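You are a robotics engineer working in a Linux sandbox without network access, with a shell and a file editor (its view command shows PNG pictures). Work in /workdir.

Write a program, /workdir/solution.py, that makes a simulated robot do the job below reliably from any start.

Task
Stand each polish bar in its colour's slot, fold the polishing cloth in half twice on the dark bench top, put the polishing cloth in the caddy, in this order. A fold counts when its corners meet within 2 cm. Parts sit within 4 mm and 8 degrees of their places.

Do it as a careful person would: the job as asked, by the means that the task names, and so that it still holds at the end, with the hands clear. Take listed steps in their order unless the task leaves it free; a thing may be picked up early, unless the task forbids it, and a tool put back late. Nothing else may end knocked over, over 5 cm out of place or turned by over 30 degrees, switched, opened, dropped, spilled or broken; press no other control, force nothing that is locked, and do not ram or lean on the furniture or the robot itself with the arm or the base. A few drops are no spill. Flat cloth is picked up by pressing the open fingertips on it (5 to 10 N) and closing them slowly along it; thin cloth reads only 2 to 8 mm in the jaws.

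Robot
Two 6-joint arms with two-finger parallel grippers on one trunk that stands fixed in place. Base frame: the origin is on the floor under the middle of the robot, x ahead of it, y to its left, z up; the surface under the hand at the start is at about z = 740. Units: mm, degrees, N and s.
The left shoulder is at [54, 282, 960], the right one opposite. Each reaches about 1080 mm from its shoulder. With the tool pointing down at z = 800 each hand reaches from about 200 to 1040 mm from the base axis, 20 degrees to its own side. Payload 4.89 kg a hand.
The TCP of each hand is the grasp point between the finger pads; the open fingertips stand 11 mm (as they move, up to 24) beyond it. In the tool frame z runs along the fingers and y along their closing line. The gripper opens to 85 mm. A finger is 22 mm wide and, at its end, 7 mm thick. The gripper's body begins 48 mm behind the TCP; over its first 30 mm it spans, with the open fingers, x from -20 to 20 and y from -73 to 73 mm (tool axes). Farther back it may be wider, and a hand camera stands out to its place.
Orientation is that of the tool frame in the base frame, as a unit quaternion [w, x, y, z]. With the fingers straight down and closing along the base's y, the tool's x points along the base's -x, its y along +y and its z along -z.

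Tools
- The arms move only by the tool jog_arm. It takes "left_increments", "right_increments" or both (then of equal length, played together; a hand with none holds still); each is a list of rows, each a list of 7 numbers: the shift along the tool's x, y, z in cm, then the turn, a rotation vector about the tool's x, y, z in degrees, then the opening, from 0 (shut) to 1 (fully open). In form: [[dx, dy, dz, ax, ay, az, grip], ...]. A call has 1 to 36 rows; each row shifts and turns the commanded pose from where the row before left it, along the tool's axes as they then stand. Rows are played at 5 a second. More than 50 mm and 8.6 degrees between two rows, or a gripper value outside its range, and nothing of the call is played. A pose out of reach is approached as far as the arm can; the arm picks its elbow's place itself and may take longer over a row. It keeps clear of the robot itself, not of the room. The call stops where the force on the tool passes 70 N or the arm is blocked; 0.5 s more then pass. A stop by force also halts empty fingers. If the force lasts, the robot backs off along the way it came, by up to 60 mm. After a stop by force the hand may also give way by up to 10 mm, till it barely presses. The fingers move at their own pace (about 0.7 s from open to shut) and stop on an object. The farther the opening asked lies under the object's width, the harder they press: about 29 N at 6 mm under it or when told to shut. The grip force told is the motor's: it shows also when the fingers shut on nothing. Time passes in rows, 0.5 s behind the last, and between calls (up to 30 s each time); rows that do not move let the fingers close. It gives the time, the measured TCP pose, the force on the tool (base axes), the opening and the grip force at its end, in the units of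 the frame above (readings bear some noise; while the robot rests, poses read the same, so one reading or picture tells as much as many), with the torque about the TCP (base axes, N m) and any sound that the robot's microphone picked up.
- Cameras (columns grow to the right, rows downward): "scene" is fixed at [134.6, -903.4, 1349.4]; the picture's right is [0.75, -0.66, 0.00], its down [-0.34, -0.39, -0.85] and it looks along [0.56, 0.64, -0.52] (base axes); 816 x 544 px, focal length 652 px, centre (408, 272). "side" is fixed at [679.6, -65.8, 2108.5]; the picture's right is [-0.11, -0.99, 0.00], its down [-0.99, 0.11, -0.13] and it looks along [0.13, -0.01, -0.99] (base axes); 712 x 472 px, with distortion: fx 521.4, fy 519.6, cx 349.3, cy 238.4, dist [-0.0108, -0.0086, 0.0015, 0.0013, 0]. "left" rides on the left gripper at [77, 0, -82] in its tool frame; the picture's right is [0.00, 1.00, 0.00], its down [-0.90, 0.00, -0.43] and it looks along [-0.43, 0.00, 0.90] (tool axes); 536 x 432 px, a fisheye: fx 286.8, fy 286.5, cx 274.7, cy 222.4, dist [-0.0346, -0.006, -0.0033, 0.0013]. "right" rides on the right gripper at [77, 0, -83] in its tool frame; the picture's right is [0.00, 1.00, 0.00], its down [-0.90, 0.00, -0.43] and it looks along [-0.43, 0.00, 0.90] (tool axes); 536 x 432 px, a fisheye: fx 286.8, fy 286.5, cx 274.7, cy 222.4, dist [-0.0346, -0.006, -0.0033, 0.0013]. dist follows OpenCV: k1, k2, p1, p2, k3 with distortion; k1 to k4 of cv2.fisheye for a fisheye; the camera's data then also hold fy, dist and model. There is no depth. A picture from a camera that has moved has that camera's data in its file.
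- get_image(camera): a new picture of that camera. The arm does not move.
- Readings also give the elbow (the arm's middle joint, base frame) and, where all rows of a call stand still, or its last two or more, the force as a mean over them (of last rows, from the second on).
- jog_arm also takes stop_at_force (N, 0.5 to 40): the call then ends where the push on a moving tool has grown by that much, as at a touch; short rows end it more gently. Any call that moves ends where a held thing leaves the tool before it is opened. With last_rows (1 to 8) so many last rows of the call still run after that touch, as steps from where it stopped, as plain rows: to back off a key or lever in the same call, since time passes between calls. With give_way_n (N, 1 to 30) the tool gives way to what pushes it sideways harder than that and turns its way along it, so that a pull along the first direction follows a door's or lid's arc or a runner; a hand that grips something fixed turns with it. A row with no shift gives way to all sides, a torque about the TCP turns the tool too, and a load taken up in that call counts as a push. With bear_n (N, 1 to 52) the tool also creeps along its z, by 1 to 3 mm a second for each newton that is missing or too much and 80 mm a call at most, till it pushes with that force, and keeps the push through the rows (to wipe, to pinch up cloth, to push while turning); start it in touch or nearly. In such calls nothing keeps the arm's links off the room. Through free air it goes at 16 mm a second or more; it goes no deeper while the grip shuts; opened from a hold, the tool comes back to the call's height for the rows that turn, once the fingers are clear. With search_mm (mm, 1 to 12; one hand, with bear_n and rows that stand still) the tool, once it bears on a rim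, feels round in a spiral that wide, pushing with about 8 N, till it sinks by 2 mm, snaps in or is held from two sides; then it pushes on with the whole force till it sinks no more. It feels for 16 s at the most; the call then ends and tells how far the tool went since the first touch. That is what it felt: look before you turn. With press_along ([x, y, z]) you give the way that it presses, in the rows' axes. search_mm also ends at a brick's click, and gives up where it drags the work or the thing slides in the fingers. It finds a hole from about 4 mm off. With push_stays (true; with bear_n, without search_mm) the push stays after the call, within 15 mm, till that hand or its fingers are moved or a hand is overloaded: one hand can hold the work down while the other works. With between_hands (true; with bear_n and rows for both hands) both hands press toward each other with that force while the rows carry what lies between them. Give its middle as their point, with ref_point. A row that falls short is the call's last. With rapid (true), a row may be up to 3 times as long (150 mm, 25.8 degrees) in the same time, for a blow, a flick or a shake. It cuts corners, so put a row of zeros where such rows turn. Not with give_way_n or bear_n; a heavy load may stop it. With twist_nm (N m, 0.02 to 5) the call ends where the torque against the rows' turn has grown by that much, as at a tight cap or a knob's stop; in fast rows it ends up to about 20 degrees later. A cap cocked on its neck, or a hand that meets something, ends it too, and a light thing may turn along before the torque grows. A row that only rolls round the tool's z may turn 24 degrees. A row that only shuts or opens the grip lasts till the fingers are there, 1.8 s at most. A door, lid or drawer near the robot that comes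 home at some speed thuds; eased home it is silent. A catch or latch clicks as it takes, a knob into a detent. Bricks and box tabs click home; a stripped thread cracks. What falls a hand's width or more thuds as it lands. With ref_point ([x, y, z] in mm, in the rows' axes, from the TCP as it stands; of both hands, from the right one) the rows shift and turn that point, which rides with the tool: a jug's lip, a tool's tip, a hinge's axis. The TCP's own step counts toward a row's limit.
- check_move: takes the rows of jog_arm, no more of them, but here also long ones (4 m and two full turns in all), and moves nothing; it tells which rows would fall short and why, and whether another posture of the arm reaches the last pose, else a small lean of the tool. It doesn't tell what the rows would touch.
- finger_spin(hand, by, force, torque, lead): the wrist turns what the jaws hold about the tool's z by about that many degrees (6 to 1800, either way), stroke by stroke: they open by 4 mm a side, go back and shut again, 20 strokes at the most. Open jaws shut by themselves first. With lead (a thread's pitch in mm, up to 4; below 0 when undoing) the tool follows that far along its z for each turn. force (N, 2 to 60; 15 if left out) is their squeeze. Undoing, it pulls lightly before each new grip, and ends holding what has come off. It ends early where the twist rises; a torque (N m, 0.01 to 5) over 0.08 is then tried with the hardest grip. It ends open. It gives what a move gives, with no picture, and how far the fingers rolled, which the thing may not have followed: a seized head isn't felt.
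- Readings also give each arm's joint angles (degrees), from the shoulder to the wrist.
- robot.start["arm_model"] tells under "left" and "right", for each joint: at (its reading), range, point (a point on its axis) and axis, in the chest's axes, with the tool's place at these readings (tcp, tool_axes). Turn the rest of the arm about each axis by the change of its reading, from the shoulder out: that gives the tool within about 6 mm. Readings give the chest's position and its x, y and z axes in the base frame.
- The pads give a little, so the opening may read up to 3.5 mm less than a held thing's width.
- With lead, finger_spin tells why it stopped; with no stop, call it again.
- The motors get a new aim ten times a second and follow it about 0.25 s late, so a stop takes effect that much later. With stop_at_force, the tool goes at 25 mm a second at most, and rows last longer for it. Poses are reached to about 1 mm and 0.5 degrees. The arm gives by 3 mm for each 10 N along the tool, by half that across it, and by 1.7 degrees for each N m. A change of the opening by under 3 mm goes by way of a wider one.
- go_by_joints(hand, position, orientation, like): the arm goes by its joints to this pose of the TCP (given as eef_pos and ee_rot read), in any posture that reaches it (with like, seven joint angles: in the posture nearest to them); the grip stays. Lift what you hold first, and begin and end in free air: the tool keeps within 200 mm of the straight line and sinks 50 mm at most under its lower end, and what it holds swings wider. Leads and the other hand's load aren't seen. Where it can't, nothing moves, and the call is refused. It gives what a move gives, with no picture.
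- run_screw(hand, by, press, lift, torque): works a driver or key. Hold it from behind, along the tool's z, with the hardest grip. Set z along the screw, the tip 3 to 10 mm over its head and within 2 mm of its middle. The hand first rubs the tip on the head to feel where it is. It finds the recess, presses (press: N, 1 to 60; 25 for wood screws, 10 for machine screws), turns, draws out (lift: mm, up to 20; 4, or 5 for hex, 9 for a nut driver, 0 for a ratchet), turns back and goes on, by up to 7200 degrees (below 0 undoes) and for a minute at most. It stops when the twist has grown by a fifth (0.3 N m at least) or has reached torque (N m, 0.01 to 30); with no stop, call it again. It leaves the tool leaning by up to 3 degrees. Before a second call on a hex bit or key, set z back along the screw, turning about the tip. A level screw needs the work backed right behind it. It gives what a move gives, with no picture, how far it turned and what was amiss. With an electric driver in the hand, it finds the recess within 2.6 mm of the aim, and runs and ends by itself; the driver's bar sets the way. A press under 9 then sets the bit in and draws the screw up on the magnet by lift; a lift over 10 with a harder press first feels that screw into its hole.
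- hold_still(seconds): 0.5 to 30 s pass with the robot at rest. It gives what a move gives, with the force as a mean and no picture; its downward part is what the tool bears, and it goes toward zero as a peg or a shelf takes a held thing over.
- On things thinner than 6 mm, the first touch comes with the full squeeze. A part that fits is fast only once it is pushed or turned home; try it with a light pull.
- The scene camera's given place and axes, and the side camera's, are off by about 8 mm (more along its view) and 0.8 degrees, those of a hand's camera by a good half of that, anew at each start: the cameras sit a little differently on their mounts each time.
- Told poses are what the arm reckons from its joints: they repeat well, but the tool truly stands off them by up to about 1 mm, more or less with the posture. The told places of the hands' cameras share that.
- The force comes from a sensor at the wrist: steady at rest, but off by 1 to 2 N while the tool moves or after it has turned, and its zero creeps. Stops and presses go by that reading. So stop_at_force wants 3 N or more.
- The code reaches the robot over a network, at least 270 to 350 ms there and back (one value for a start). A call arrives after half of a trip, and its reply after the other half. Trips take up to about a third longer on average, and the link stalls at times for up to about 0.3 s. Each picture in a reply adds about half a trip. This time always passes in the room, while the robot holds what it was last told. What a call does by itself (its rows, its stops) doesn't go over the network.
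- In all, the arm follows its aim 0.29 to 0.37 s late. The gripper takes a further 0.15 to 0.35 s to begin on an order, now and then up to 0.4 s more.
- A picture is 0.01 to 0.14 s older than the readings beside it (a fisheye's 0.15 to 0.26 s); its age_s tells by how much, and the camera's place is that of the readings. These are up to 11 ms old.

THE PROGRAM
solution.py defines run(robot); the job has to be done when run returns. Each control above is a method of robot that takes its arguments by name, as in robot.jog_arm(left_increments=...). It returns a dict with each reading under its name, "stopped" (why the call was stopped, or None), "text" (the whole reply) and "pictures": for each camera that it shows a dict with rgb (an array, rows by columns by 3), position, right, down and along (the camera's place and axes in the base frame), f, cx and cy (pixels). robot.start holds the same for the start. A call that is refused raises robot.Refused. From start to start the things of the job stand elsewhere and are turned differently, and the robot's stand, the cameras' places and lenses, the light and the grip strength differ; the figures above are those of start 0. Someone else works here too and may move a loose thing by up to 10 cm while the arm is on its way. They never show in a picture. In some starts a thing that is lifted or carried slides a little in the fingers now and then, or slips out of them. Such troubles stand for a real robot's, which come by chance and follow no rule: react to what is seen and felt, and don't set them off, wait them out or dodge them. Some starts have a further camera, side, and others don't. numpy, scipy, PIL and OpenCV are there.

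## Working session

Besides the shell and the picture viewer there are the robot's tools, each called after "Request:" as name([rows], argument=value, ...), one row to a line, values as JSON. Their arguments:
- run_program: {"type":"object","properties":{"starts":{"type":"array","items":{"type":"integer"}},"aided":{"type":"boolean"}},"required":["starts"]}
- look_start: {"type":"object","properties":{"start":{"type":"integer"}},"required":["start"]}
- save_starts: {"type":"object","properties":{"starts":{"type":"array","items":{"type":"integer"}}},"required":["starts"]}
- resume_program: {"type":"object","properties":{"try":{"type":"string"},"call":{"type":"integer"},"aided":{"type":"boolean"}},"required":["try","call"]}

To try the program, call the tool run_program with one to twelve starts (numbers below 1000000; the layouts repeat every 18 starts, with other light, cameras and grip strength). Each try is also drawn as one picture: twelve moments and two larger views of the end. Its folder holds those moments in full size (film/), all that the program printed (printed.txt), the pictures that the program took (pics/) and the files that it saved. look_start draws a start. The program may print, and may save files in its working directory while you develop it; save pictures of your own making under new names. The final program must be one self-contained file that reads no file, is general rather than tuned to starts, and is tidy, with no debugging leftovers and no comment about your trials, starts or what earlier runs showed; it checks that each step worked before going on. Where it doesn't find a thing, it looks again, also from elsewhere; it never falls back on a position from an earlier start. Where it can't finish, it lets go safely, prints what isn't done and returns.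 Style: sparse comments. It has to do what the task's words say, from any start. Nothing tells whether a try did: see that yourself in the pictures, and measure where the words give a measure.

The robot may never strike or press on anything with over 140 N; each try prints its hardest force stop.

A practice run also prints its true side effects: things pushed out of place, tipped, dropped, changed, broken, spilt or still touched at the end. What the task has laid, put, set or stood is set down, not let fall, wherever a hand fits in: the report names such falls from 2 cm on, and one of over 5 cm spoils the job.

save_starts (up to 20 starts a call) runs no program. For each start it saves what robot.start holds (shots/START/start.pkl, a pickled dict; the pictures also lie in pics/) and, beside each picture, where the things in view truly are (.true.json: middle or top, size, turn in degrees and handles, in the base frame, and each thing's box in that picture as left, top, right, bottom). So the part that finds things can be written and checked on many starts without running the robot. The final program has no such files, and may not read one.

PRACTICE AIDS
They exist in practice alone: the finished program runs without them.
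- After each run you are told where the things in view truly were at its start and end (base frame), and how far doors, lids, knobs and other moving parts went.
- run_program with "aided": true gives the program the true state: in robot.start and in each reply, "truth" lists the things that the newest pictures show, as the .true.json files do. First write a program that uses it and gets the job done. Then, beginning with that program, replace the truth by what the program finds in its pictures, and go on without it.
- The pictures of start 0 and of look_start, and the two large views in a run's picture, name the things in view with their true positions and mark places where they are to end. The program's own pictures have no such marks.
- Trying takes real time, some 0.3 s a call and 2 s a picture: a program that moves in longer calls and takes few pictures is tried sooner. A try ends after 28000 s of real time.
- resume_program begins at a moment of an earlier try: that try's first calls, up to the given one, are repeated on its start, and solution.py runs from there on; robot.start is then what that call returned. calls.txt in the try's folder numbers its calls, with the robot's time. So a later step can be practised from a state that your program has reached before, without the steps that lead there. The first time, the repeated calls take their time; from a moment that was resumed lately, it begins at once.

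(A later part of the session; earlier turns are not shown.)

```bash
cd /workdir; cat src/f_cloth.py
```

```text
# ---------------------------------------------------------------- handling the cloth

CLOTH = np.array([296.0, 332.0])
OVERHANG = 21.0  # the cloth is slid this far past the bench's edge, where the jaws can take it flat
TOE_IN, TAKING, LANDING, TRAILING = 15.0, 65.0, 55.0, -40.0
OUTWARD, BEHIND, INWARD = 1, 0, -1  # where the hand's camera is


class Mishap(Exception):
    """The cloth has left a hand, or an arm did not get to its place."""


def holding(hand, point, roll=0.0, opening=0.0, turned=0.0, lean=TOE_IN, camera=OUTWARD):
    """The pose with the fingertips at this point, swung forward by roll or as far as the reach needs."""
    side = camera * SIDE[hand]
    yaw, options = turned - 90 * side, []
    for tilt in range(0, max(int(70 - roll), 1), 3):
        axes = turn([0, -tilt, 0]) @ tool(yaw, lean, roll * side)
        options.append(np.append(pose(point - tip_length(opening) * axes[:, 2], *angles_of(axes, yaw)), opening))
        if reach_margin(hand, options[-1]) > 3:
            break
    return max(options, key=lambda p: reach_margin(hand, p))


class Cloth:
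    def __init__(self, bench):
        self.bench, self.arms, self.edge = bench, bench.arms, bench.edge
        self.holders, self.near = [], None
        self.side = -np.sign(bench.caddy.centre[1])
        self.inner, self.outer = HANDS[::-1] if self.side > 0 else HANDS

    def middle(self, span, y=0.0):
        """The place nearest to y at which two hands this far apart work clear of the caddy."""
        least = (self.side * self.bench.caddy.corners()[:, 1]).max() + 115 + span / 2
        return self.side * max(least, min(self.side * y, 300 - span / 2))

    def tips(self, hand):
        return self.arms.pose[hand][:3] + tip_length(self.arms.width(hand)) * self.arms.axes(hand)[:, 2]

    def holds(self, hand):
        return 0.6 < self.arms.width(hand) < 20

    def follow(self, *steps, **options):
        """Moves the hands through the steps together, and makes sure that they still hold the cloth."""
        stop = self.arms.move({hand: [step[hand] for step in steps] for hand in steps[0]}, **options)
        held, self.holders = self.holders, list(filter(self.holds, self.holders))
        if held != self.holders:
            note('SLIP', held, self.holders)
            raise Mishap
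        return stop

    def approach(self, goals):
        self.arms.travel(goals, 860, park=not self.holders)
        if any(dist(self.arms.pose[hand][:3], goal[:3]) > 15 for hand, goal in goals.items()):
            note('SHORT', goals)
            raise Mishap

    def shape(self, views):
        x, y = max(self.near[0], self.edge), self.near[1]
        shape = Shape(views, Plan((self.edge - 80, y - 400), (x + 420, y + 400), 1.5))
        draw_shape(self, shape, views)
        return shape

    def search(self):
        self.let_go(self.holders)
        for offset in (None, (0, 0, 0), (40, 80, 30)):
            if offset:
                self.bench.survey(SURVEY[:2] + SURVEY[-1:], offset)
            shape, self.bench.views = Shape(self.bench.views, Plan((self.edge - 40, -750), (1350, 750), 4)), []
            if shape.found:
                self.near = shape.near()
                return
        raise Failure("the cloth was not found")

    def look(self, hands=HANDS, width=300.0, depths=(-0.5,)):
        """The cloth as seen from over its front side, moved on by the depths as shares of the camera's height."""
        height, aside = (320, max(width / 2 - 60, 90)) if len(hands) > 1 else (440, -15)
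        for _ in range(4):
            if self.near is None:
                self.search()
            views, before = [], self.near
            for depth in depths:
                roll = max(-40 * depth, 0)
                x, z = min(before[0] + depth * height + 1.6 * roll, 880), BENCH + height - 92
                goals = {h: holding(h, (x, before[1] + SIDE[h] * aside, z), roll, 85, lean=5) for h in hands}
                self.arms.travel(goals, park=not self.holders)
                views += [self.arms.look(hand) for hand in hands]
            shape = self.shape(views)
            self.near = shape.near() if shape.found else None
            if shape.found and abs(self.near[0] - before[0] - 25) < 100 and abs(self.near[1] - before[1]) < 70:
                return shape
        raise Failure("the cloth could not be made out")

    def tow(self, spots, pivot, goal, turned=None, pinning=None):
        """Slides the cloth under the fingertips till the pivot is at the goal; a hand that holds it goes along."""
        arms, along = self.arms, {}
        opening, camera = (85, BEHIND) if turned is not None and len(spots) == 1 else (0, OUTWARD)
        turned = turned or 0.0
        for hand in self.holders:
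            start = self.tips(hand)
            span = start[:2] + (goal[0] - pivot[0], 0) - goal
            along[hand] = start, at(goal + unit(span) * min(np.linalg.norm(span), dist(start[:2], pivot)), start[2])

        def step(t, z):
            spin, poses = turn(t * turned * UP)[:2, :2], {}
            for hand, spot in spots.items():
                x, y = spot if hand == pinning else pivot + t * (goal - pivot) + spin @ (spot - pivot)
                point = max(x, self.edge + 14), y, BENCH + z[hand]
                poses[hand] = holding(hand, point, 0, opening, (t - 0.5) * turned, 0, camera)
            return poses

        def level(z):
            return dict.fromkeys(spots, z)

        self.approach(step(0, level(75)))
        self.follow(step(0, level(18)), step=20)
        rest = {hand: arms.force(hand)[2] for hand in spots}
        self.follow(step(0, level(1)), step=5)
        z = {hand: 1 - np.clip(0.3 * (5 - arms.force(hand)[2] + rest[hand]), -8, 3) for hand in spots}
        note('press', *z.values())
        self.follow(*(step(t, z) | {h: holding(h, a + t * (b - a), TRAILING) for h, (a, b) in along.items()}
                      for t in np.linspace(0, 1, 2 + int(abs(turned) / 10))), step=13, spin=4)
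        self.follow(step(1, level(70)), step=24)
        self.near = self.near + goal - pivot

    def brush(self, corners, flaws):
        """Strokes the worse corner outward, which unfolds a dog-ear, while the other hand pins the cloth."""
        hand, corner = HANDS[flaws.argmax()], corners[flaws.argmax()]
        inward = heading(bearing(corners[0] - corners[1]) - 90 - 45 * SIDE[hand])[:2]
        start = corner + (30 + 2 * flaws.max()) * inward
        self.tow({hand: start, OTHER[hand]: start + 200 * inward}, start, corner - 20 * inward, pinning=OTHER[hand])
        self.near = corners.mean(0)

    def clamp(self, ys, **posture):
        """Shuts the jaws flat on the cloth where it stands out over the edge; returns whether all of them hold it."""
        def step(x, height, opening, roll=TAKING):
            return {hand: holding(hand, (self.edge + x, y, BENCH + height), roll, opening, **posture) for hand, y in ys.items()}

        self.approach(step(-60, 110, 70, 30))
        self.follow(step(-70, 6, 70))
        if not self.follow(step(-3, 6, 70), step=14):
            self.follow(step(-3, 6, 0), least=6)
            dbg(self.arms, ys)
            if all(map(self.holds, ys)):
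                self.holders += list(ys)
                return True
            self.follow(step(-3, 6, 40), least=4)
        self.follow(step(-70, 6, 40), step=14)
        return False

    def let_go(self, hands, opening=16):
        """Opens the jaws a little and draws them off the cloth the way they point."""
        hands, self.holders = list(hands), [hand for hand in self.holders if hand not in hands]
        steps = [{}, {}, {}]
        for hand in hands:
            back = -tool(self.arms.pose[hand][3], 0, self.arms.pose[hand][5])[:, 2]
            lift, away = 0.3 * opening * np.hypot(*back[:2]) * UP, 30 * unit(back * (1, 1, 0.4))
            for step, offset in zip(steps, (lift, lift + away, lift + 1.3 * away + 60 * UP)):
                step[hand] = np.append(shifted(self.arms.pose[hand], offset), opening)
        for step in steps * bool(hands):
            if self.follow(step, step=20, least=4):
                self.follow(step, step=10)

    def line(self, x, height, span, roll=0.0, y=None):
        """Both hands side by side."""
        y = self.middle(span) if y is None else y
        return {h: holding(h, (self.edge + x, y + SIDE[h] * span / 2, BENCH + height), roll) for h in HANDS}

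    def draw_on(self, span, length, far):
        """Lets the cloth hang before the bench and draws it over the edge, which smooths its free end."""
        self.follow(self.line(-70, length + 25, span), self.line(-70, 130, span),
                    self.line(far, 110, span, TRAILING / 2), step=26)
        self.near = np.array([self.edge + 10, self.middle(span)])

    def lay_down(self, span, far):
        self.follow(self.line(far + 45, 55, span, TRAILING), self.line(far + 70, 11, span, TRAILING), step=18)

    def lay_from_one(self):
        """Hangs the cloth over the bench and draws it out."""
        hand, = self.holders
        start, run = np.array([self.edge + 20, self.middle(300) - 90 * SIDE[hand]]), np.array([330, 240 * SIDE[hand]])
        here = self.tips(hand)
        self.arms.travel({OTHER[hand]: parked(OTHER[hand], 90 * SIDE[hand])}, park=False)
        if here[2] < BENCH + 100:
            self.follow({hand: holding(hand, here + (10, 0, 70), 40)},
                        {hand: holding(hand, at(here + (50, 0, 0), BENCH + 300))}, step=30)
        self.follow(*({hand: holding(hand, at(start + t * run, BENCH + 450 - 370 * t), TRAILING * t)}
                      for t in (0, 0.33, 0.67, 1)), step=30)
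        self.near = start + 0.2 * run

    def lay_from_two(self):
        """Stretches the cloth between the hands and lays it out; the hand that has held it longer lets go."""
        here = {hand: self.tips(hand) for hand in HANDS}
        span = max(dist(here["left"][:2], here["right"][:2]) - 8, 110)
        y = (here["left"][1] + here["right"][1]) / 2
        lifted = {h: holding(h, at(here[h], BENCH + 110), 40 * (h == self.holders[1])) for h in HANDS}
        self.follow(lifted, self.line(40, 370, span, y=y), step=28)
        self.follow(self.line(40, 370, 430, y=y), step=2.5, stop_at_force=4)
        span = dist(*map(self.tips, HANDS)) - 10
        length = float(np.interp(span, (200, 270, 310, 370), (340, 315, 290, 250)))
        note('stretched', span + 10)
        self.follow(self.line(40, 370, span, y=y), step=10)
        self.draw_on(span, length, length - 95)
        self.lay_down(span, length - 95)
        self.let_go(self.holders[:1], 30)

    def spread(self):
        """Takes the tip that trails behind, hand after hand, till two neighbouring corners are held and the cloth lies open.

        Layers that lie neatly on each other are taken as one, so it may come to lie halved; then its size is returned."""
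        laid = not self.holders
        for _ in range(100):
            try:
                if self.holders and not laid:
                    self.lay_from_two() if len(self.holders) > 1 else self.lay_from_one()
                hand, laid = OTHER[self.holders[0]] if self.holders else self.outer, True
                shape = self.look([hand])
                corners, flaws = shape.front()
                halved = [(a, b) for a, b in (CLOTH, CLOTH[::-1]) if self.holders and shape.fills(a, b / 2, -2)]
                if halved or (flaws.max() < 25 and 270 < dist(*corners) < 350 and shape.area > 0.7 * CLOTH.prod()):
                    self.let_go(self.holders, 30)
                    return halved[0] if halved else None
                tip = shape.extreme(180 - 10 * SIDE[hand])
                if self.holders and dist(self.tips(OTHER[hand])[:2], tip) < 185:  # too short for two hands
                    self.follow({h: holding(h, at(self.tips(h), BENCH + 14), TRAILING) for h in self.holders}, step=14)
                    self.let_go(self.holders, 40)
                    continue
                goal = np.array([self.edge - OVERHANG - 3, self.middle(0, tip[1])])
                for holder in self.holders:
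                    goal[1] += SIDE[hand] * max(130 - SIDE[hand] * (goal[1] - self.tips(holder)[1]), 0)
                if abs(tip[0] - goal[0]) > 8 or abs(tip[1] - goal[1]) > 30:
                    self.tow({hand: shape.inside((max(tip[0] + 50, self.edge + 25), tip[1]), 14)}, tip, goal)
                else:
                    laid = not self.clamp({hand: shape.inside((self.edge - 10, tip[1]), 10)[1]})
            except Mishap:
                laid = False
        raise Failure("the cloth could not be spread out")

    def present(self, width, length, overhang=OVERHANG, leeway=3):
        """Slides the cloth's front side out over the edge; returns its corners and their flaws, or None."""
        least, out = np.inf, self.edge - overhang
        for attempt in range(8):
            corners, flaws = self.look(width=width).front()
            across, pivot, least = corners[0] - corners[1], corners.mean(0), np.minimum(least, flaws)
            note('front', corners, flaws, TC())
            if flaws.max() > 35 or abs(np.linalg.norm(across) - width) > 45:
                return None
            if width > 220 and attempt < 2 and flaws.max() > 7.5 and corners[flaws.argmax(), 0] > self.edge:
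                self.brush(corners, flaws)
                continue
            goal = np.array([out, self.middle(width - 60, pivot[1])])
            short, slack = corners[:, 0] - out + 0.5, min(leeway + attempt, 6)
            if np.abs(short).max() < slack and abs(pivot[1] - goal[1]) < 20:
                return corners, least
            if short.min() < -slack:  # cloth buckles when pushed, so it is drawn back by its far part
                depth, goal[0] = min(length - 70, 220), out + 14
            else:
                depth, goal[0] = max(55, self.edge + 25 - corners[:, 0].min()), out + 6 * (short.max() > 20)
            onward = depth * heading(bearing(across) - 90)[:2]
            spots = {h: corner + onward - 35 * SIDE[h] * unit(across) for h, corner in zip(HANDS, corners)}
            self.tow(spots if width > 220 else {self.inner: pivot + onward}, pivot, goal, 90 - bearing(across))
        return None

    def fold(self, width, length=None, tolerance=np.inf):
        """Takes the front side, draws the cloth onto the bench and brings that side back onto the trailing one.

        Returns the cloth's width and length, or None. Where corners are flawed, the cloth is only turned over."""
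        front = self.present(width, length or CLOTH[0], OVERHANG if length else OVERHANG - 4)
        if front is None:
            return None
        corners, flaws = front
        width = dist(*corners)
        size = (width, length) if length else tuple(CLOTH if width < CLOTH.mean() else CLOTH[::-1])
        length = size[1]
        ys = {hand: corner[1] - SIDE[hand] * (19 + 1.3 * max(flaw - 7, 0)) for hand, corner, flaw in zip(HANDS, corners, flaws)}
        if not self.clamp(ys):
            return None
        offsets = np.array([self.tips(hand)[:2] for hand in HANDS]) - corners - (2, 0)
        note('offsets', offsets)
        span, y, run = ys["left"] - ys["right"], np.mean(list(ys.values())), length - 2 * offsets[:, 0].mean()
        self.follow(self.line(5, 45, span, 55, y), self.line(30, 130, span, 25, y), self.line(30, length, span), step=26)
        self.draw_on(span, length, length - 48)
        self.follow(self.line(48 + run / 2, 10 + 0.4 * run, span), step=20)
        shape = self.shape([self.arms.look(hand) for hand in HANDS])
        if not shape.found:
            raise Mishap
        ends, end_flaws = shape.front()
        note('ends', ends, end_flaws, width, dist(*ends), TC())
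        if max(*flaws, *end_flaws, abs(dist(*ends) - width) / 2) > tolerance:
            self.lay_down(span, length - 55)
            self.let_go(HANDS, 30)
            return None
        goals = (ends + offsets).mean(0) + np.outer((1, -1), unit(np.subtract(*(ends + offsets)))) * span / 2
        self.follow(*({h: holding(h, at(goal + (ahead * run, 0), BENCH + 11 + rise * run), roll) for h, goal in zip(HANDS, goals)}
                      for ahead, rise, roll in ((0.45, 0.39, 5), (0.3, 0.31, 30), (0.12, 0.15, 50), (0, 0, LANDING))), step=14)
        dbg(self.arms, HANDS)
        self.let_go(HANDS)
        self.near = ends.mean(0)
        return size

    def check_fold(self, width, length):
        """The cloth's shape if it lies halved with no layer standing out, else None."""
        shape = self.look(width=width, depths=(0, length / 640))
        return shape if shape.fills(width, length / 2) else None

    def fold_strip(self, shape):
        """Turns the once folded cloth end on and folds it again."""
        (width, length), angle = shape.box()
        degrees = self.side * (wrap(45 - self.side * angle, 180) - 45)
        if abs(degrees) > 25:
            goal, back = np.array([self.edge + length / 2 + 8, self.middle(180)]), turn(-degrees * UP)[:2, :2]
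            spots = {hand: shape.centre + SIDE[hand] * back @ (115 * self.side, 42) for hand in HANDS}
            self.tow(spots, shape.centre, goal, degrees)
            self.near = goal - (length / 2, 0)
        return self.fold(width, length)

    def turn_crease_to_front(self, shape):
        goal = np.array([self.edge + 120, self.middle(110, shape.centre[1])])
        self.tow({self.inner: shape.centre}, shape.centre, goal, 180)
        self.near = goal - (80, 0)

    def pinch_up(self, shape):
        """Lifts the cloth off the caddy by a spot that is clear of its walls."""
        hand, caddy = self.inner, self.bench.caddy
        points = shape.plan.points(BENCH + CADDY_FLOOR)[shape.depth > 0]
        room = np.maximum(caddy.gap(points), tray_room(caddy.local(points)))
        spot = points[(np.minimum(shape.depth[shape.depth > 0], 50) + 2 * np.minimum(room, 70)).argmax()]

        def above(height, opening):
            return {hand: holding(hand, spot + height * UP, 0, opening, lean=0, camera=BEHIND)}

        self.approach(above(110, 60))
        self.follow(above(-12, 60), step=5, stop_at_force=5)
        self.arms.go(hand, np.append(self.arms.pose[hand], 0), least=14, bear_n=8)
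        self.holders = [hand] * self.holds(hand)
        self.follow(above(150, 0), above(400, 0), step=24)

    def lay_in_tray(self, length):
        """Swings the cloth round and trails it over the caddy's wall; hanging free, its layers would part."""
        bench, hand = self.bench, self.inner
        way = max(wrap(bench.caddy.yaw + np.array([90, -90])), key=lambda a: self.side * heading(a)[1])

        def held(point, roll, turned=way):
            return {hand: holding(hand, point, roll, 0, turned, 0, INWARD)}

        def before(ahead, height):
            return bench.tray() + (ahead + OVERHANG + 6 - length / 2) * heading(way) + height * UP

        here = self.tips(hand)
        foot = at(here + (100, 0, 0), BENCH + 78)
        swing = bearing(foot - before(230, 0))
        self.follow(held(here + (8, 0, 35), 55, 0),
                    *(held(foot - (58 + 20 * t) * heading(t * swing), 35, t * swing) for t in np.linspace(0, 1, 10)),
                    held(before(240, 70), 35, swing), held(before(180, 70), 35), step=12, spin=5)
        self.follow(held(before(120, 70), 35), held(before(55, 64), 30), held(before(12, 38), 30),
                    held(before(0, 20), 26), step=12)
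        self.follow(held(before(0, 10), 26), step=5, stop_at_force=6)
        self.let_go([hand], 22)

    def put_away(self, width, length):
        """Returns whether the cloth lies folded in the tray; if it lies there badly, it is taken out again."""
        bench, hand = self.bench, self.inner
        locate_caddy(bench, hand)
        front = self.present(width, length, OVERHANG + 2, 5)
        if front is None or not self.clamp({hand: front[0][:, 1].mean()}, lean=0, camera=INWARD):
            return False
        with contextlib.suppress(Mishap):
            self.lay_in_tray(length)
        self.near = None
        for _ in range(3):
            view, tray = locate_caddy(bench, hand), bench.tray()
            plan = Plan(tray[:2] - 240, tray[:2] + 240, 1.5)
            strict, lenient = (Shape([view], plan, tray[2] + 8, least) for least in (0.95, 0.65))  # wood in glare is yellowish
            if not strict.found or bench.caddy.gap(plan.points(tray[2])[strict.depth > 0]).min() > 40:
                return False
            for shape in (strict, lenient):
                room = tray_room((shape.outline - bench.caddy.centre[:2]) @ bench.caddy.axes[:2, :2]).min()
                note('IN TRAY', -room, TC(), gaps())
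                if room > -2 and shape.fills(width, length, 3) and not FORCE_REDO.pop():
                    return True
            self.pinch_up(strict)
            if self.holders:
                return False
        raise Failure("the cloth lies untidily in the caddy")

    def while_folded(self, size, step):
        """Tries the step a few times, as long as the cloth is seen to lie folded."""
        for _ in range(3):
            shape = self.check_fold(*size)
            try:
                result = shape and step(shape)
            except Mishap:
                result = None
            if result or self.holders or shape is None:
                return result
        return None

    def finish(self, strip):
        note('FOLD1', self.arms.robot.n)
        square = self.while_folded(strip, self.fold_strip)
        note('FOLD2', self.arms.robot.n, square)
        shape = square and self.check_fold(*square)
        if not shape:
            return False
        width, length = square
        self.turn_crease_to_front(shape)
        return self.while_folded(square, lambda _: self.put_away(width, length / 2))

    def pack(self):
        for attempt in range(9):
            strip = self.spread()
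            note('OPEN', self.arms.robot.n, TC(), strip)
            try:
                strip = strip or self.fold(CLOTH.mean(), tolerance=11 + attempt)
                if strip and self.finish(strip):
                    return
            except Mishap:
                pass
        raise Failure("the cloth could not be folded")
```

```bash
cd /workdir; head -c 29000 src/d_bars.py
```

```text
# ---------------------------------------------------------------- the bench and what is on it

SURVEY = ((720, 470, 1050, 0, 0), (720, 170, 1050, 0, 0), (800, 230, 930, 75, 0), (800, 330, 930, -75, 0),
          (760, 300, 900, 0, 30), (740, 300, 1000, 0, -15))
LEANS = (0, 8, 14, 18, 22, 26)


class Bench:
    def __init__(self, arms):
        self.arms, self.edge, self.ends, self.caddy = arms, None, None, None
        self.slots, self.bars, self.views, self.balked = {}, {}, [], []

    def things(self, but=None):
        return [self.caddy] + [bar for name, bar in self.bars.items() if name != but]

    def slot(self, name, lift=0.0):
        return self.caddy.world([SLOT_X, self.slots[name], CADDY_FLOOR + (BAR[2] - CADDY[2]) / 2 + lift])

    def tray(self):
        return self.caddy.world([TRAY_X, 0, CADDY_FLOOR - CADDY[2] / 2])

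    def caddy_hand(self):
        return HANDS[int(self.caddy.centre[1] < 0)]

    def slotted(self, name):
        return name in self.bars and dist(self.bars[name].centre, self.slot(name)) < 8

    def move_caddy(self, caddy):
        names, self.caddy = [name for name in COLOURS if self.slotted(name)], caddy
        self.bars.update({name: make_bar(name, self.slot(name), caddy.axes) for name in names})

    def survey(self, stations=SURVEY, offset=(0, 0, 0)):
        self.views = []
        for x, y, z, yaw, lean in stations:
            goals = {hand: np.append(shifted(pose((x, y - 620 * (hand == "right"), z), yaw, lean), offset), 85) for hand in HANDS}
            self.arms.travel(goals)
            self.views += [self.arms.look(hand) for hand in HANDS]

    def find_all(self):
        for offset in ((0, 0, 0), (-40, 60, 40), (20, -60, 20)):
            self.survey(offset=offset)
            if self.make_out():
                return
        raise Failure("the caddy was not found")

    def make_out(self):
        """Fits the caddy, the bars and the cameras' mounts to the survey; returns whether the caddy fits."""
        views, self.bars = self.views, {}
        self.caddy = find_caddy(views)
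        if self.caddy is None:
            return False
        for name in COLOURS:
            self.bars.update({name: bar for bar in find_bar(views, name, self.things())[:1]})
        fit_boxes(views, self.things(), errors=self.arms.errors, stages=((12, True),) + ROUGH)
        self.edge = find_edge(views)
        self.ends = find_ends(views, self.edge)
        for name in COLOURS:
            if name not in self.bars or self.bars[name].quality < 0.8:
                self.bars.pop(name, None)
                look_for_bar(self, name, views)
        fit_boxes(views, self.things(), errors=self.arms.errors, stages=FINE)
        self.slots, self.edge = slot_colours(views, self.caddy), find_edge(views)
        for view in views:
            view.forget()
        return self.caddy.quality > GOOD_FIT

    def bears(self, bar):
        return bar.centre[0] > self.edge - 8 and self.ends[0] - 10 < bar.centre[1] < self.ends[1] + 10

    def bare(self, points):
        """Whether the survey showed bare bench top at all of these points."""
        return agreement(self.views, "bench", points[..., None, :]).min(-1) > 0.35


def hand_points(opening):
    """Points on the fingers, the gripper's body, the wrist and the camera, in the tool frame."""
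    w, tip = opening / 2, tip_length(opening)
    finger = np.vstack([box_points((-11, 0, 11), (w, w + 7), (tip,)), box_points((-11, 0, 11), (w + 13,), (tip - 10, tip - 25)),
                        box_points((-16, 16), (w + 26,), (-25,)), box_points((-20, 20), (35, 73), (-48,))])
    wrist = [at(46 * heading(angle), z) for angle in range(0, 360, 30) for z in range(-85, -260, -20)]
    return np.vstack([finger, finger * [1, -1, 1], wrist, box_points((55, 77, 99), (-22, 0, 22), (-65, -100))])


def room_at(points, things):
    """How far the nearest of the points is from the things; the caddy's tray is hollow."""
    gaps = []
    for thing in things:
        gap = thing.gap(points)
        if thing.name == "wood":
            gap = np.maximum(gap, np.minimum(tray_room(thing.local(points)), points[:, 2] - BENCH - CADDY_FLOOR + 4))
        gaps.append(gap.min())
    return min(gaps)


def clearance(p, opening, things):
    points = p[:3] + hand_points(opening) @ tool(*p[3:6]).T
    return min(points[:, 2].min() - BENCH + 4, room_at(points, things))


def stands(bar):
    return abs(bar.axes[2, 2]) > 0.9


class Grasp:
    """A way to hold a bar: across this side, with the tool at this yaw and lean and the fingertips this far below its top."""

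    def __init__(self, hand, bar, side, yaw, lean, depth):
        self.hand, self.side, self.depth, self.size, self.opening = hand, side, depth, BAR[side], BAR[side] + 16
        along, tip = tool(yaw, lean)[:, 2], tip_length(self.size)
        if stands(bar):
            up = bar.axes[:, 2] * np.sign(bar.axes[2, 2])
            point = bar.centre + up * (BAR[2] - depth) / 2 - along * (tip + depth / 2 / along[2])
        else:
            half = BAR[1 - side] / 2 / max(abs(bar.axes[2, 1 - side]), 0.7)
            low = bar.centre[2] + max(half - depth, 4 + 11 * abs(np.sin(np.radians(lean))) - half)
            point = at(bar.centre - 6 * np.sign(lean) * heading(yaw), low) - along * tip
        self.pose = pose(point, yaw, lean)
        self.hover = shifted(self.pose, (0, 0, 60 if stands(bar) else 90))
        self.hold(bar, self.pose)

    def hold(self, bar, p):
        """Notes how the bar sits in the jaws, which turn it square to their faces."""
        axes = tool(*p[3:])
        face = bar.axes[:, self.side] @ axes
        square = turn(np.degrees(np.cross(face, (0, np.sign(face[1]), 0))))
        self.offset, self.axes = square @ ((bar.centre - p[:3]) @ axes), square @ axes.T @ bar.axes

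    def bar_at(self, name, p):
        axes = tool(*p[3:])
        bar = make_bar(name, p[:3] + axes @ self.offset, axes @ self.axes)
        bar.frame = axes
        return bar

    def upright_at(self, centre, yaw):
        """The tool pose that stands the held bar there, with the jaws' faces along that yaw."""
        long = self.axes[:, 2]
        leans = [wrap(np.degrees(np.arctan2(-s * long[0], -s * long[2]))) for s in (1, -1)]
        lean = min(leans, key=abs)
        return pose(centre - tool(yaw, lean) @ self.offset, yaw, lean)


def cloth_beside(bench, bar, side):
    """How much cloth stands where the fingers would take this side of the bar, from 0 to 1."""
    spots = box_points((-13, -6, 0, 6, 13), [s * (BAR[side] / 2 + k) for s in (-1, 1) for k in (3, 7, 12)], [BAR[2] / 2 - 19])
    return within_cloth(bench.views, bar.world(spots[:, [1 - side, side, 2]]), bench.things()).mean() if stands(bar) else 0


def grasps(bench, bar):
    """All grasps within reach and with room for the hand, the easiest first."""
    options = []
    for side in (side for side in (1, 0) if abs(bar.axes[2, side]) < 0.5):
        cloth = cloth_beside(bench, bar, side)
        leans, depths = (LEANS, [9 if cloth > 0.15 else 15]) if stands(bar) else ((5, 25, 38, -30, -52, -65), (36, 15))
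        for hand, flip, lean, depth in itertools.product(HANDS, (90, -90), leans, depths):
            yaw = wrap(bearing(bar.axes[:, side]) + flip)
            grasp = Grasp(hand, bar, side, yaw, lean, depth)
            if reaches(hand, grasp.pose, grasp.hover):
                room = clearance(grasp.pose, grasp.opening, bench.things(bar.name))
                twist = abs(yaw - bearing(bar.centre - SHOULDER[hand]))
                grasp.risk = 6 * max(8 - room, 0) + 200 * max(cloth - 0.15, 0) + depths[0] - depth
                grasp.risk += 40 * sum(dist(grasp.pose, p) < 12 for p in bench.balked)
                grasp.cost = grasp.risk + twist / 10 + abs(lean) / 3 + abs(bar.centre[1] - SHOULDER[hand][1]) / 50
                options += [grasp] * bool(room > 0 and -70 < grasp.upright_at(bar.centre, yaw)[4] < 45)
    return sorted(options, key=lambda grasp: grasp.cost)


def slot_yaw(bench, name, grasp):
    """The yaw at which this grasp takes the bar into its slot, or None."""
    for yaw in sorted((wrap(bench.caddy.yaw + flip) for flip in (0, 180)), key=abs):
        if grasp.side == 1 and reaches(grasp.hand, *(grasp.upright_at(bench.slot(name, lift), yaw) for lift in (0, 82))):
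            return yaw
    return None


def direct_grasp(bench, bar):
    options = grasps(bench, bar) if stands(bar) else []
    safe = (grasp for grasp in options if grasp.risk < options[0].risk + 20)
    return next((grasp for grasp in safe if slot_yaw(bench, bar.name, grasp) is not None), None)


def stopover(bench, bar, grasp):
    """A pose that stands the held bar on bare bench, where a hand can take it on to its slot."""
    things = bench.things(bar.name)
    spots = Plan((660, -560), (920, 420), 30).points(BENCH).reshape(-1, 3)
    spots = spots[bench.bare(spots[:, None] + box_points((-35, 0, 35), (-35, 0, 35), [0]))]
    room = np.min([thing.gap(spots + 20 * UP) for thing in things], 0)
    cost = np.linalg.norm(spots - bar.centre, axis=1) + 8 * np.maximum(80 - room, 0) + 2 * np.abs(spots[:, 0] - 750)
    for spot in spots[np.argsort(cost)][:150]:
        for yaw in sorted((0, 45, -45, 90, -90), key=lambda a: abs(a - grasp.pose[3])):
            goal = grasp.upright_at(spot + UP * BAR[2] / 2, yaw)
            if reaches(grasp.hand, goal, shifted(goal, (0, 0, 90))) and clearance(goal, grasp.opening, things) > 12:
                if direct_grasp(bench, grasp.bar_at(bar.name, goal)):
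                    return goal
    return None


def plan_bar(bench, name):
    """A grasp, and a stopover if that grasp cannot take the bar to its slot."""
    bar = bench.bars[name]
    grasp = direct_grasp(bench, bar)
    if grasp:
        return grasp, None
    for grasp in grasps(bench, bar)[:10]:
        goal = stopover(bench, bar, grasp)
        if goal is not None:
            return grasp, goal
    return None, None


# ---------------------------------------------------------------- the bars

GOOD_FIT = 0.5


def look_for_bar(bench, name, views, near=None):
    """Fits the bar anew from these views, standing, lying or propped on something; returns whether it was found."""
    others, best, best_score = bench.things(name), None, 0.3
    for rests, count, turns, freedom, weight in ((STANDING, 3, (0, 90, 45, 135), RESTING, 1),
                                                 (LYING, 3, (0, 90, 45, 135), RESTING, 1), (ASKEW, 10, (0,), LOOSE, 0.85)):
        if best_score > 0.65:
            break
        for bar in list(filter(bench.bears, find_bar(views, name, others, near, rests)))[:count]:
            fit = refit_bar(views, bar, others, turns, freedom)
            score = weight * fit.quality * bar.quality
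            if fit.quality > (GOOD_FIT + 0.1) / weight and score > best_score:
                best, best_score = fit, score
    note('found', best, best_score)
    if best:
        bench.bars[name] = best
    return best is not None


def search_bar(bench, name, hand=None, near=None):
    """Looks round the place where the bar was last, then over the whole bench."""
    arms = bench.arms
    bench.bars.pop(name, None)
    if hand:
        views = []
        for side in (-1, 1):
            azimuth = bearing(near - SHOULDER[hand]) + 30 * side
            goal = pose(at(near - 90 * heading(azimuth), 960), azimuth, 5)
            arms.travel({hand: np.append(arms.route(hand, goal)[1], 85)})
            views.append(arms.look(hand))
        if look_for_bar(bench, name, views, near):
            return True
    for offset in ((0, 0, 0), (40, -70, 0)):
        bench.survey(offset=offset)
        if look_for_bar(bench, name, bench.views):
            return True
    return False


def holds_bar(arms, grasp):
    return abs(arms.width(grasp.hand) - grasp.size - 1) < 6


def lift_off(bench, name, grasp):
    """The pose to which the bar is lifted: away from the bench's edge, where there is room for that."""
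    goal = shifted(grasp.hover, (np.clip(bench.edge + 120 - bench.bars[name].centre[0], 0, 70), 0, 0))
    things, way = bench.things(name), np.linspace(grasp.pose, goal, 6)[2:]
    ends = box_points(*[np.linspace(-s / 2, s / 2, 3) for s in BAR])
    free = all(min(clearance(p, grasp.size, things), room_at(grasp.bar_at(name, p).world(ends), things)) > 9 for p in way)
    return goal if free and reaches(grasp.hand, goal) else grasp.hover


def nudge_bar(bench, name):
    """Draws a fallen bar by its top to where there is more room round it."""
    arms, bar, things = bench.arms, bench.bars[name], bench.things(name)

    def merit(way):
        path = [at(bar.centre + k * way, BENCH + 30) for k in (15, 30, 45, 60)]
        if bench.caddy.gap(at(bar.centre, BENCH + 30)) == 0:
            return -dist(path[-1], bench.tray())
        return sum(min(room_at(p[None], things), 70) - 0.2 * abs(p[0] - 780) - 2 * max(bench.edge + 45 - p[0], 0) for p in path)

    way, hand = max(map(heading, range(0, 360, 15)), key=merit), HANDS[int(bar.centre[1] < 0)]
    top = bar.centre + UP * (BAR / 2 / np.maximum(np.abs(bar.axes[2]), 0.01)).min()
    turns = itertools.product(LEANS, bearing(top - SHOULDER[hand]) + np.array([0, 45, -45, 90, -90]))
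    for touch in (pose(top - tip_length(0) * tool(yaw, lean)[:, 2], yaw, lean) for lean, yaw in turns):
        if reaches(hand, touch, shifted(touch, 55 * way), raised(touch, TRAVEL_Z)) and clearance(touch, 0, things) > 3:
            arms.travel({hand: np.append(raised(shifted(touch, 22 * UP), TRAVEL_Z), 0)})
            arms.go(hand, shifted(touch, -4 * UP), step=5, stop_at_force=4)
            if arms.pose[hand][2] < touch[2] + 10:
                arms.go(hand, shifted(arms.pose[hand], 55 * way), step=2.5, bear_n=5)
            arms.go(hand, shifted(arms.pose[hand], 70 * UP), step=20)
            note('NUDGED', way)
            return search_bar(bench, name, hand, bar.centre + 40 * way)
    return False


def pick_bar(bench, name, grasp):
    """Returns the grasp as it was made once the bar is held and lifted, else None."""
    arms, hand, bar = bench.arms, grasp.hand, bench.bars[name]
    arms.travel({hand: np.append(grasp.hover, 70)})
    fit = refit_bar([arms.look(hand)], bar, bench.things(name), (0, 25, -25))
    note('refit', fit, bar)
    if fit.quality > GOOD_FIT:
        bench.bars[name] = fit
        yaw = grasp.pose[3] + wrap(bearing(fit.axes[:, grasp.side]) + 90 - grasp.pose[3], 180)
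        grasp = Grasp(hand, fit, grasp.side, yaw, grasp.pose[4], grasp.depth)
        if dist(fit.centre, bar.centre) > 12 or reach_margin(hand, grasp.pose) < -5:
            return None
        arms.go(hand, np.append(grasp.hover, grasp.opening), shifted(grasp.pose, (0, 0, 26 if stands(fit) else 44)), step=25)
        if not arms.go(hand, grasp.pose, step=5, stop_at_force=8):
            arms.grip(hand, 0)
            if holds_bar(arms, grasp):
                arms.go(hand, shifted(arms.pose[hand], (0, 0, 12)), lift_off(bench, name, grasp), step=20)
                if holds_bar(arms, grasp):
                    return grasp
            else:
                arms.grip(hand, grasp.opening)
        if arms.pose[hand][2] < grasp.hover[2] - 10:
            bench.balked.append(grasp.pose)
        arms.go(hand, grasp.hover)
    search_bar(bench, name, hand, bar.centre)
    return None


def check_hold(bench, name, grasp):
    """Measures how the bar sits in the fingers; returns the view, or None if the bar is gone."""
    arms, hand = bench.arms, grasp.hand
    if not holds_bar(arms, grasp):
        return None
    view = arms.look(hand)
    fits = []
    for span, swing in ((3, 0), (20, 24)):
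        fit = grasp.bar_at(name, arms.pose[hand])
        snap(view, fit, (), [(x, 0, z, 0, a, 0) for x in np.linspace(-span, span, min(2 * span + 1, 21))
                             for z in range(-2, 15) for a in range(-swing, swing + 1, 3)])
        fit_boxes([view], [fit], stages=FINE, freedom=np.array([2, 1, 2, 0, swing / 12, 0]))
        note('hold', fit, ((fit.centre - grasp.bar_at(name, arms.pose[hand]).centre) @ arms.axes(hand)).round(1))
        fits.append(fit)
    bar = fits[fits[1].quality > fits[0].quality + 0.2]
    if bar.quality > GOOD_FIT:
        grasp.hold(bar, arms.pose[hand])
    return view


def release_bar(arms, grasp, gap):
    arms.grip(grasp.hand, grasp.size + gap)
    arms.go(grasp.hand, shifted(arms.pose[grasp.hand], (0, 0, 25)), step=10)
    arms.go(grasp.hand, arms.route(grasp.hand, arms.pose[grasp.hand])[0])


def stand_bar(bench, name, grasp, goal):
    arms, hand = bench.arms, grasp.hand
    centre = grasp.bar_at(name, goal).centre
    arms.travel({hand: shifted(goal, (0, 0, 45))}, height=TRAVEL_Z + 15, step=32)
    if check_hold(bench, name, grasp) is None:
        return False
    goal = grasp.upright_at(centre, goal[3])
    arms.go(hand, shifted(goal, (0, 0, 45)), shifted(goal, (0, 0, 10)), step=20)
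    arms.go(hand, shifted(goal, (0, 0, -4)), step=5, stop_at_force=5)
    held = holds_bar(arms, grasp)
    bench.bars[name] = grasp.bar_at(name, goal)
    release_bar(arms, grasp, 16)
    return held


def track_caddy(bench, view, leeway, *held):
    """Refines the caddy's place from one view; returns whether it is still within the leeway."""
    fit, others = make_caddy(bench.caddy.centre, bench.caddy.yaw), [*bench.bars.values(), *held]
    snap(view, fit, others, [(x, y, 0, 0, 0, a) for x in range(-6, 7, 2) for y in range(-6, 7, 2) for a in (-1.5, 0, 1.5)])
    fit_boxes([view], [fit], others, stages=FINE)
    note('caddy', fit, bench.caddy)
    if fit.quality < GOOD_FIT or dist(fit.centre, bench.caddy.centre) > leeway:
        return False
    bench.move_caddy(fit)
    return True


def locate_caddy(bench, hand):
    """Looks at the caddy from above and, if it is no longer in its place, from round about; returns the first view."""
    arms, views = bench.arms, []
    for x, y, z in ((-25, 0, 965), (-90, 130, 1030), (-90, -130, 1030), (40, 0, 1030)):
        goal = pose(at(bench.caddy.centre + (x, y, 0), z), 0, 4)
        arms.travel({hand: np.append(arms.route(hand, goal)[1], 85 * (arms.opening[hand] > 0))})
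        views.append(arms.look(hand))
        if len(views) == 1 and track_caddy(bench, views[0], 12):
            return views[0]
    caddy = find_caddy(views)
    if caddy is None:
        raise Failure("the caddy was lost from sight")
    fit_boxes(views, [caddy])
    note('RELOCATED', caddy)
    bench.move_caddy(caddy)
    return views[0]


def tipped(p, pivot, degrees):
    """The pose swung about its closing line through the pivot."""
    swing = turn(-degrees * heading(p[3] + 90))
    return pose(pivot + swing @ (p[:3] - pivot), p[3], p[4] + degrees)


def slot_bar(bench, name, grasp):
    """Takes the held bar into its slot as far as the fingers fit, after a miss with one edge first; returns whether it got in."""
    arms, hand = bench.arms, grasp.hand
    yaw, depth = slot_yaw(bench, name, grasp), CADDY[2] - CADDY_FLOOR
    bench.bars.pop(name)
    crowded = any(dist(bar.centre, bench.slot(name)) < 50 for bar in bench.bars.values())

    def above(lift, ahead=0.0, aside=0.0):
        angle = yaw + wrap(bench.caddy.yaw - yaw, 180)
        return grasp.upright_at(bench.slot(name, lift) + ahead * heading(angle) + aside * heading(angle + 90), angle)

    arms.travel({hand: above(depth + 52)}, height=TRAVEL_Z + 10, step=32)
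    for attempt, (tilt, aside) in enumerate(((0, 0), (14, 0), (14, 1.3), (14, -1.3), (14, 0), (14, 2.6), (14, -2.6))):
        view = check_hold(bench, name, grasp)
        if view and (attempt == 4 or not track_caddy(bench, view, 4, grasp.bar_at(name, arms.pose[hand]))):
            locate_caddy(bench, hand)
            arms.travel({hand: above(depth + 52)}, step=32)
            view = check_hold(bench, name, grasp)
        if view is None:
            return False
        entered = above(depth - 6, -tilt / 10, aside)
        edge = bench.slot(name, depth - BAR[2] / 2) - SLOT[0] / 2 * heading(entered[3])
        entry = shifted(tipped(entered, edge, tilt), tilt / 2 * heading(entered[3]))
        fingertips = above(0)[:3] + tip_length(grasp.size) * tool(*above(0)[3:])[:, 2]
        lift = max(bench.slot(name, BAR[2] / 2)[2] - 2 - fingertips[2], 0) if crowded else -3
        arms.go(hand, shifted(entry, 45 * UP), shifted(entry, 16 * UP), step=20)
        righting = [tipped(entered, edge, angle) for angle in range(tilt, -1, -7)]
        arms.go(hand, shifted(entry, 12 * UP), entry, *righting, above(lift, 0, aside), step=5, spin=3, stop_at_force=6)
        short = arms.pose[hand][2] - above(0)[2]
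        note('short', short, lift)
        if short < depth - 11 and holds_bar(arms, grasp):
            release_bar(arms, grasp, 4.5)
            return in_slot(bench, name, arms.look(hand))
        arms.go(hand, shifted(arms.pose[hand], 25 * UP), above(depth + 30), step=15)
    stand_bar(bench, name, grasp, grasp.upright_at(bench.tray() + UP * BAR[2] / 2, yaw))
    return False


def in_slot(bench, name, view):
    bar = make_bar(name, bench.slot(name), bench.caddy.axes)
    snap(view, bar, bench.things(name), [(x, y, 0, 0, 0, 0) for x in (-2, 0, 2) for y in (-2, 0, 2)])
    fit_boxes([view], [bar], bench.things(name), stages=FINE, freedom=np.array([2, 2, 0, 0, 0, 0]))
    note('in slot', bar)
    if bar.quality > GOOD_FIT and dist(bar.centre, bench.slot(name)) < 5.5:
        bench.bars[name] = make_bar(name, bench.slot(name), bench.caddy.axes)
        return True
    return False


def place_bar(bench, name):
    """Returns whether the bar stands in its slot; it is picked up anew wherever it has slipped to."""
    arms = bench.arms
    if name not in bench.bars:
        search_bar(bench, name)
    for _ in range(10):
        if name not in bench.bars or bench.slotted(name):
            break
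        bar, (grasp, goal) = bench.bars[name], plan_bar(bench, name)
        if grasp is None:
            if stands(bar) or dist(bar.centre, bench.slot(name)) < 25 or not nudge_bar(bench, name):
                break
            continue
        grasp = pick_bar(bench, name, grasp)
        if grasp and not (slot_bar(bench, name, grasp) if goal is None else stand_bar(bench, name, grasp, goal)):
            here = arms.pose[grasp.hand][:3]
            search_bar(bench, name, grasp.hand, here + unit(bar.centre - here) * min(dist(bar.centre, here), 70))
    return bench.slotted(name)


def place_bars(bench):
    for _ in range(3):
        for name in COLOURS:
            note('=====', name)
            if not place_bar(bench, name):
                bench.bars.pop(name, None)
        view = locate_caddy(bench, bench.caddy_hand())
        for name in [name for name in bench.bars if not in_slot(bench, name, view)]:
            search_bar(bench, name, bench.caddy_hand(), bench.slot(name))
        if all(map(bench.slotted, COLOURS)):
            return
    raise Failure("not in its slot: " + ", ".join(name for name in COLOURS if not bench.slotted(name)))
```

```bash
cd /workdir; cat dev/off.py; cat dev/m11.py; cat dev/rep.py; cat dev/lg.sh; ls runs | tail -30; sed -n 340,375p runs/029_start2021/calls.txt | cut -c1-200; cat dev/sub.py
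```

```text
import pickle,glob,sys,time,os
src=''.join(open(f).read() for f in sorted(glob.glob('/workdir/src/[a-z]_*.py')))
exec(compile(src,'src','exec'))
def mkview(h,r,width=85):
    p=r['pictures'][h] if 'pictures' in r else r
    F=np.column_stack([p['right'],p['down'],p['along']])
    M=np.array([[0,-.9031,-.4293],[1,0,0],[0,-.4293,.9031]])
    R=F@M.T
    return View(h,p,np.array(p['position'])-R@[77,0,-82.6],R,width,np.zeros(6))
def load(d):
    D=pickle.load(open(d+'/data.pkl','rb'))
    return [mkview(h,r) for h,r in D],{x['name']:x for h,r in D for x in r['truth'] if 'centre' in x}
def drawbox(im,v,c,R,size,col,s):
    P=box_points(*[(-a/2,a/2) for a in size])
    for i,j in itertools.combinations(range(8),2):
        if (P[i]!=P[j]).sum()==1:
            t=np.linspace(0,1,12)[:,None]
            uv=v.project(c+(P[i]*t+P[j]*(1-t))@R.T)
            cv2.polylines(im,[np.round(((uv+.5)*s-.5)*8).astype(np.int32)],False,col,1,cv2.LINE_AA,3)
def big(v,s): return cv2.resize(v.rgb[:,:,::-1],None,fx=s,fy=s,interpolation=cv2.INTER_CUBIC)
def grid(ims,cols,out='/workdir/dev/t.png'):
    ims=list(ims)
    while len(ims)%cols: ims.append(np.zeros_like(ims[0]))
    cv2.imwrite(out,np.vstack([np.hstack(ims[k:k+cols]) for k in range(0,len(ims),cols)]))
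def note(*a): pass
def loadrun(d,only=None):
    out={}
    with open(d+'/views.pkl','rb') as f:
        while True:
            try: r=pickle.load(f)
            except EOFError: break
            if only is not None and r['n'] not in only: continue
            v=View(r['hand'],r['picture'],r['tcp'],r['axes'],r['width'],r['error']); v.error=r['error']
            v.truth={x['name']:x for x in r['truth'] or [] if 'centre' in x}; out[r['n']]=v
    return out
def tbox(v,name):
    t=v.truth['caddy' if name=='wood' else name+' polish bar']
    return make_caddy(t['centre'],t['yaw']+90) if name=='wood' else make_bar(name,t['centre'],turn((t['yaw']+90)*UP))
def dots(im,v,box,s,col):
    for p in v.project(box.world(np.array(box.edges)[:,0])):
        if abs(p).max()<3000: cv2.circle(im,tuple(np.round((p+.5)*s-.5).astype(int).tolist()),1,col,-1)
import json
def gaps(): return ''
def TC(): return ''
def loadprod(d,calib=True):
    out={}
    for p in sorted(glob.glob(f'/workdir/runs/{d}/pics/*.png')):
        n,h=os.path.basename(p)[:-4].split('_')
        if h in HANDS and int(n):
            pic=json.load(open(p[:-4]+'.json')); pic['rgb']=cv2.imread(p)[...,::-1]
            out[int(n)]=mkview(h,pic)
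    class A: errors={h:np.zeros(6) for h in HANDS}
    b=Bench(A)
    if calib:
        b.views=list(out.values())[:12]; b.make_out()
        for v in out.values(): v.correct(A.errors[v.hand])
    return out,b
_slot=slot_bar; DROPPED=set(); rng=np.random.default_rng(START); KINDS=list(rng.permutation(6))
def slot_bar(bench,name,grasp):
    if name in DROPPED: return _slot(bench,name,grasp)
    DROPPED.add(name); kind=KINDS[COLOURS.index(name)]; arms,hand,c=bench.arms,grasp.hand,bench.caddy
    yaw=slot_yaw(bench,name,grasp); u=rng.uniform; s=rng.choice([-1,1]); lean=0
    if kind==0: p=c.world([-133+s*u(12,20),u(-85,85),18+38+u(5,25)])
    if kind==1: p=c.world([u(-100,40),rng.choice([-1,1])*108+s*u(9,14),18+38+u(5,25)])
    if kind==2: p=c.world([u(-70,20),s*u(86,89),-10+38+8]); lean=-35
    if kind==3: p=c.world([u(78,100),u(-80,80),18+47+38+u(8,20)])
    if kind==4:
        C=TC(); p=at(C[:,:2].mean(0)+u(-25,25,2)-(25,0),BENCH+45+38+20)
        if not reaches(hand,grasp.upright_at(p,bearing(p-SHOULDER[hand]))): p=c.world([u(-115,-95),s*u(75,95),150])
        else: yaw=bearing(p-SHOULDER[hand])
    if kind==5: p=c.world([u(-115,-95),s*u(75,95),150])
    g=grasp.upright_at(p,yaw)
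    if lean: g=tipped(g,p,lean)
    bench.bars.pop(name)
    arms.travel({hand:shifted(g,(0,0,40))},height=TRAVEL_Z+15,step=32); arms.go(hand,g,step=10,stop_at_force=6)
    arms.grip(hand,grasp.size+12); arms.go(hand,shifted(arms.pose[hand],(0,0,60)))
    note('DROP',name,kind,c.local(p))
    return False
def main(robot):
    do_bars(robot)
import sys,glob,re
for d in sorted(glob.glob(f'/workdir/runs/{sys.argv[1]}_start*'),key=lambda s:int(s.split('start')[-1])):
    L=open(d+'/log.txt').read().split('\n'); out=[]; n=0
    for l in L:
        m=re.match(r'\[(\d+)\]',l); n=m[1] if m else n
        if 'left the tool' in l and m and l.split()[2]==l.split('(')[-1][0]: out.append(f'slip@{n}')
        if 'blocked' in l and m: out.append(f'BLOCK@{n}')
        l=l.strip()[2:] if l.strip().startswith('#') else ''
        if l.startswith('BARS DONE'): out.append(f'|bars{n}|')
        if l.startswith('found'): out.append('f:'+l.split()[1].split('[')[0])
        if l.startswith('stretched'): out.append('s'+l.split()[1][:3])
        if l.startswith('OPEN'): out.append(f'OPEN{n}')
        if l.startswith(('SLIP','SHORT','UNTANGLE','RELOCATED','Traceback')): out.append(l.split()[0]+f'@{n}')
        if l.startswith('front'): out.append('.')
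        if l.startswith('ends'): out.append('e'+'/'.join(str(round(float(x))) for x in re.search(r'\]\] \[(.*?)\]',l)[1].split(',')))
        if l.startswith('CHECK'):
            g=sorted(int(x) for x in re.findall(r'\d\d:(\d+)',l)); m=re.match(r'CHECK \[.*?\] \[(.*?)\] (\S+)',l)
            out.append(f"C({m[1].replace(' ','')} {m[2]} g{g[1] if g[2]>100 else g[-1]})")
        if l.startswith('IN TRAY'): out.append('TRAY'+l.split()[2][:5])
    print(d.split('start')[-1],f'n={n}',' '.join(out).replace('. .','..').replace('. .','..'))
#!/bin/sh
# lg.sh dir [from-pattern]
sed -n "/${2:-.}/,\$p" /workdir/runs/$1/log.txt | grep "#" | grep -v "press\|INTOOL\|# shape" | sed 's/, /,/g; s/\.0\b//g; s/^ *# //' | cut -c1-${W:-170}
025_start1008
025_start1009
025_start1010
025_start1011
025_start1012
025_start1013
026_start1005
027_start1005
028_start1014
028_start1015
028_start1016
028_start1017
028_start1018
028_start1020
028_start1022
028_start1024
029_start2016
029_start2017
029_start2018
029_start2019
029_start2020
029_start2021
029_start2022
029_start2023
030_start3000
030_start3001
030_start3002
030_start3003
030_start3004
030_start3005
340 740.2 s jog_arm
341 742.2 s jog_arm
342 744.2 s jog_arm
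343 746.4 s jog_arm
344 750.4 s jog_arm
345 756.8 s jog_arm
346 758.7 s jog_arm
347 759.0 s get_image
348 759.5 s get_image
349 763.1 s jog_arm
350 765.4 s jog_arm
351 767.2 s jog_arm
352 768.9 s jog_arm
353 773.3 s jog_arm
354 773.6 s get_image
355 777.1 s jog_arm
356 777.5 s get_image
357 777.9 s get_image
358 780.8 s jog_arm
359 782.4 s jog_arm
360 784.1 s jog_arm
361 786.2 s jog_arm
362 787.8 s jog_arm
363 790.7 s jog_arm
364 791.0 s get_image
365 791.5 s get_image
366 794.3 s jog_arm
367 795.9 s jog_arm
368 797.7 s jog_arm
369 799.0 s jog_arm
370 800.6 s jog_arm
371 803.3 s jog_arm
372 803.6 s get_image
373 804.1 s get_image
374 806.5 s jog_arm
375 808.5 s jog_arm
def sub(p,*pairs):
    s=open(p).read()
    for a,b in pairs:
        assert s.count(a)==1,(p,a,s.count(a))
        s=s.replace(a,b)
    open(p,'w').write(s)
def between(p,a,b,new):
    s=open(p).read(); i=s.index(a); j=s.index(b,i) if b else len(s)
    open(p,'w').write(s[:i]+new+s[j:])
```

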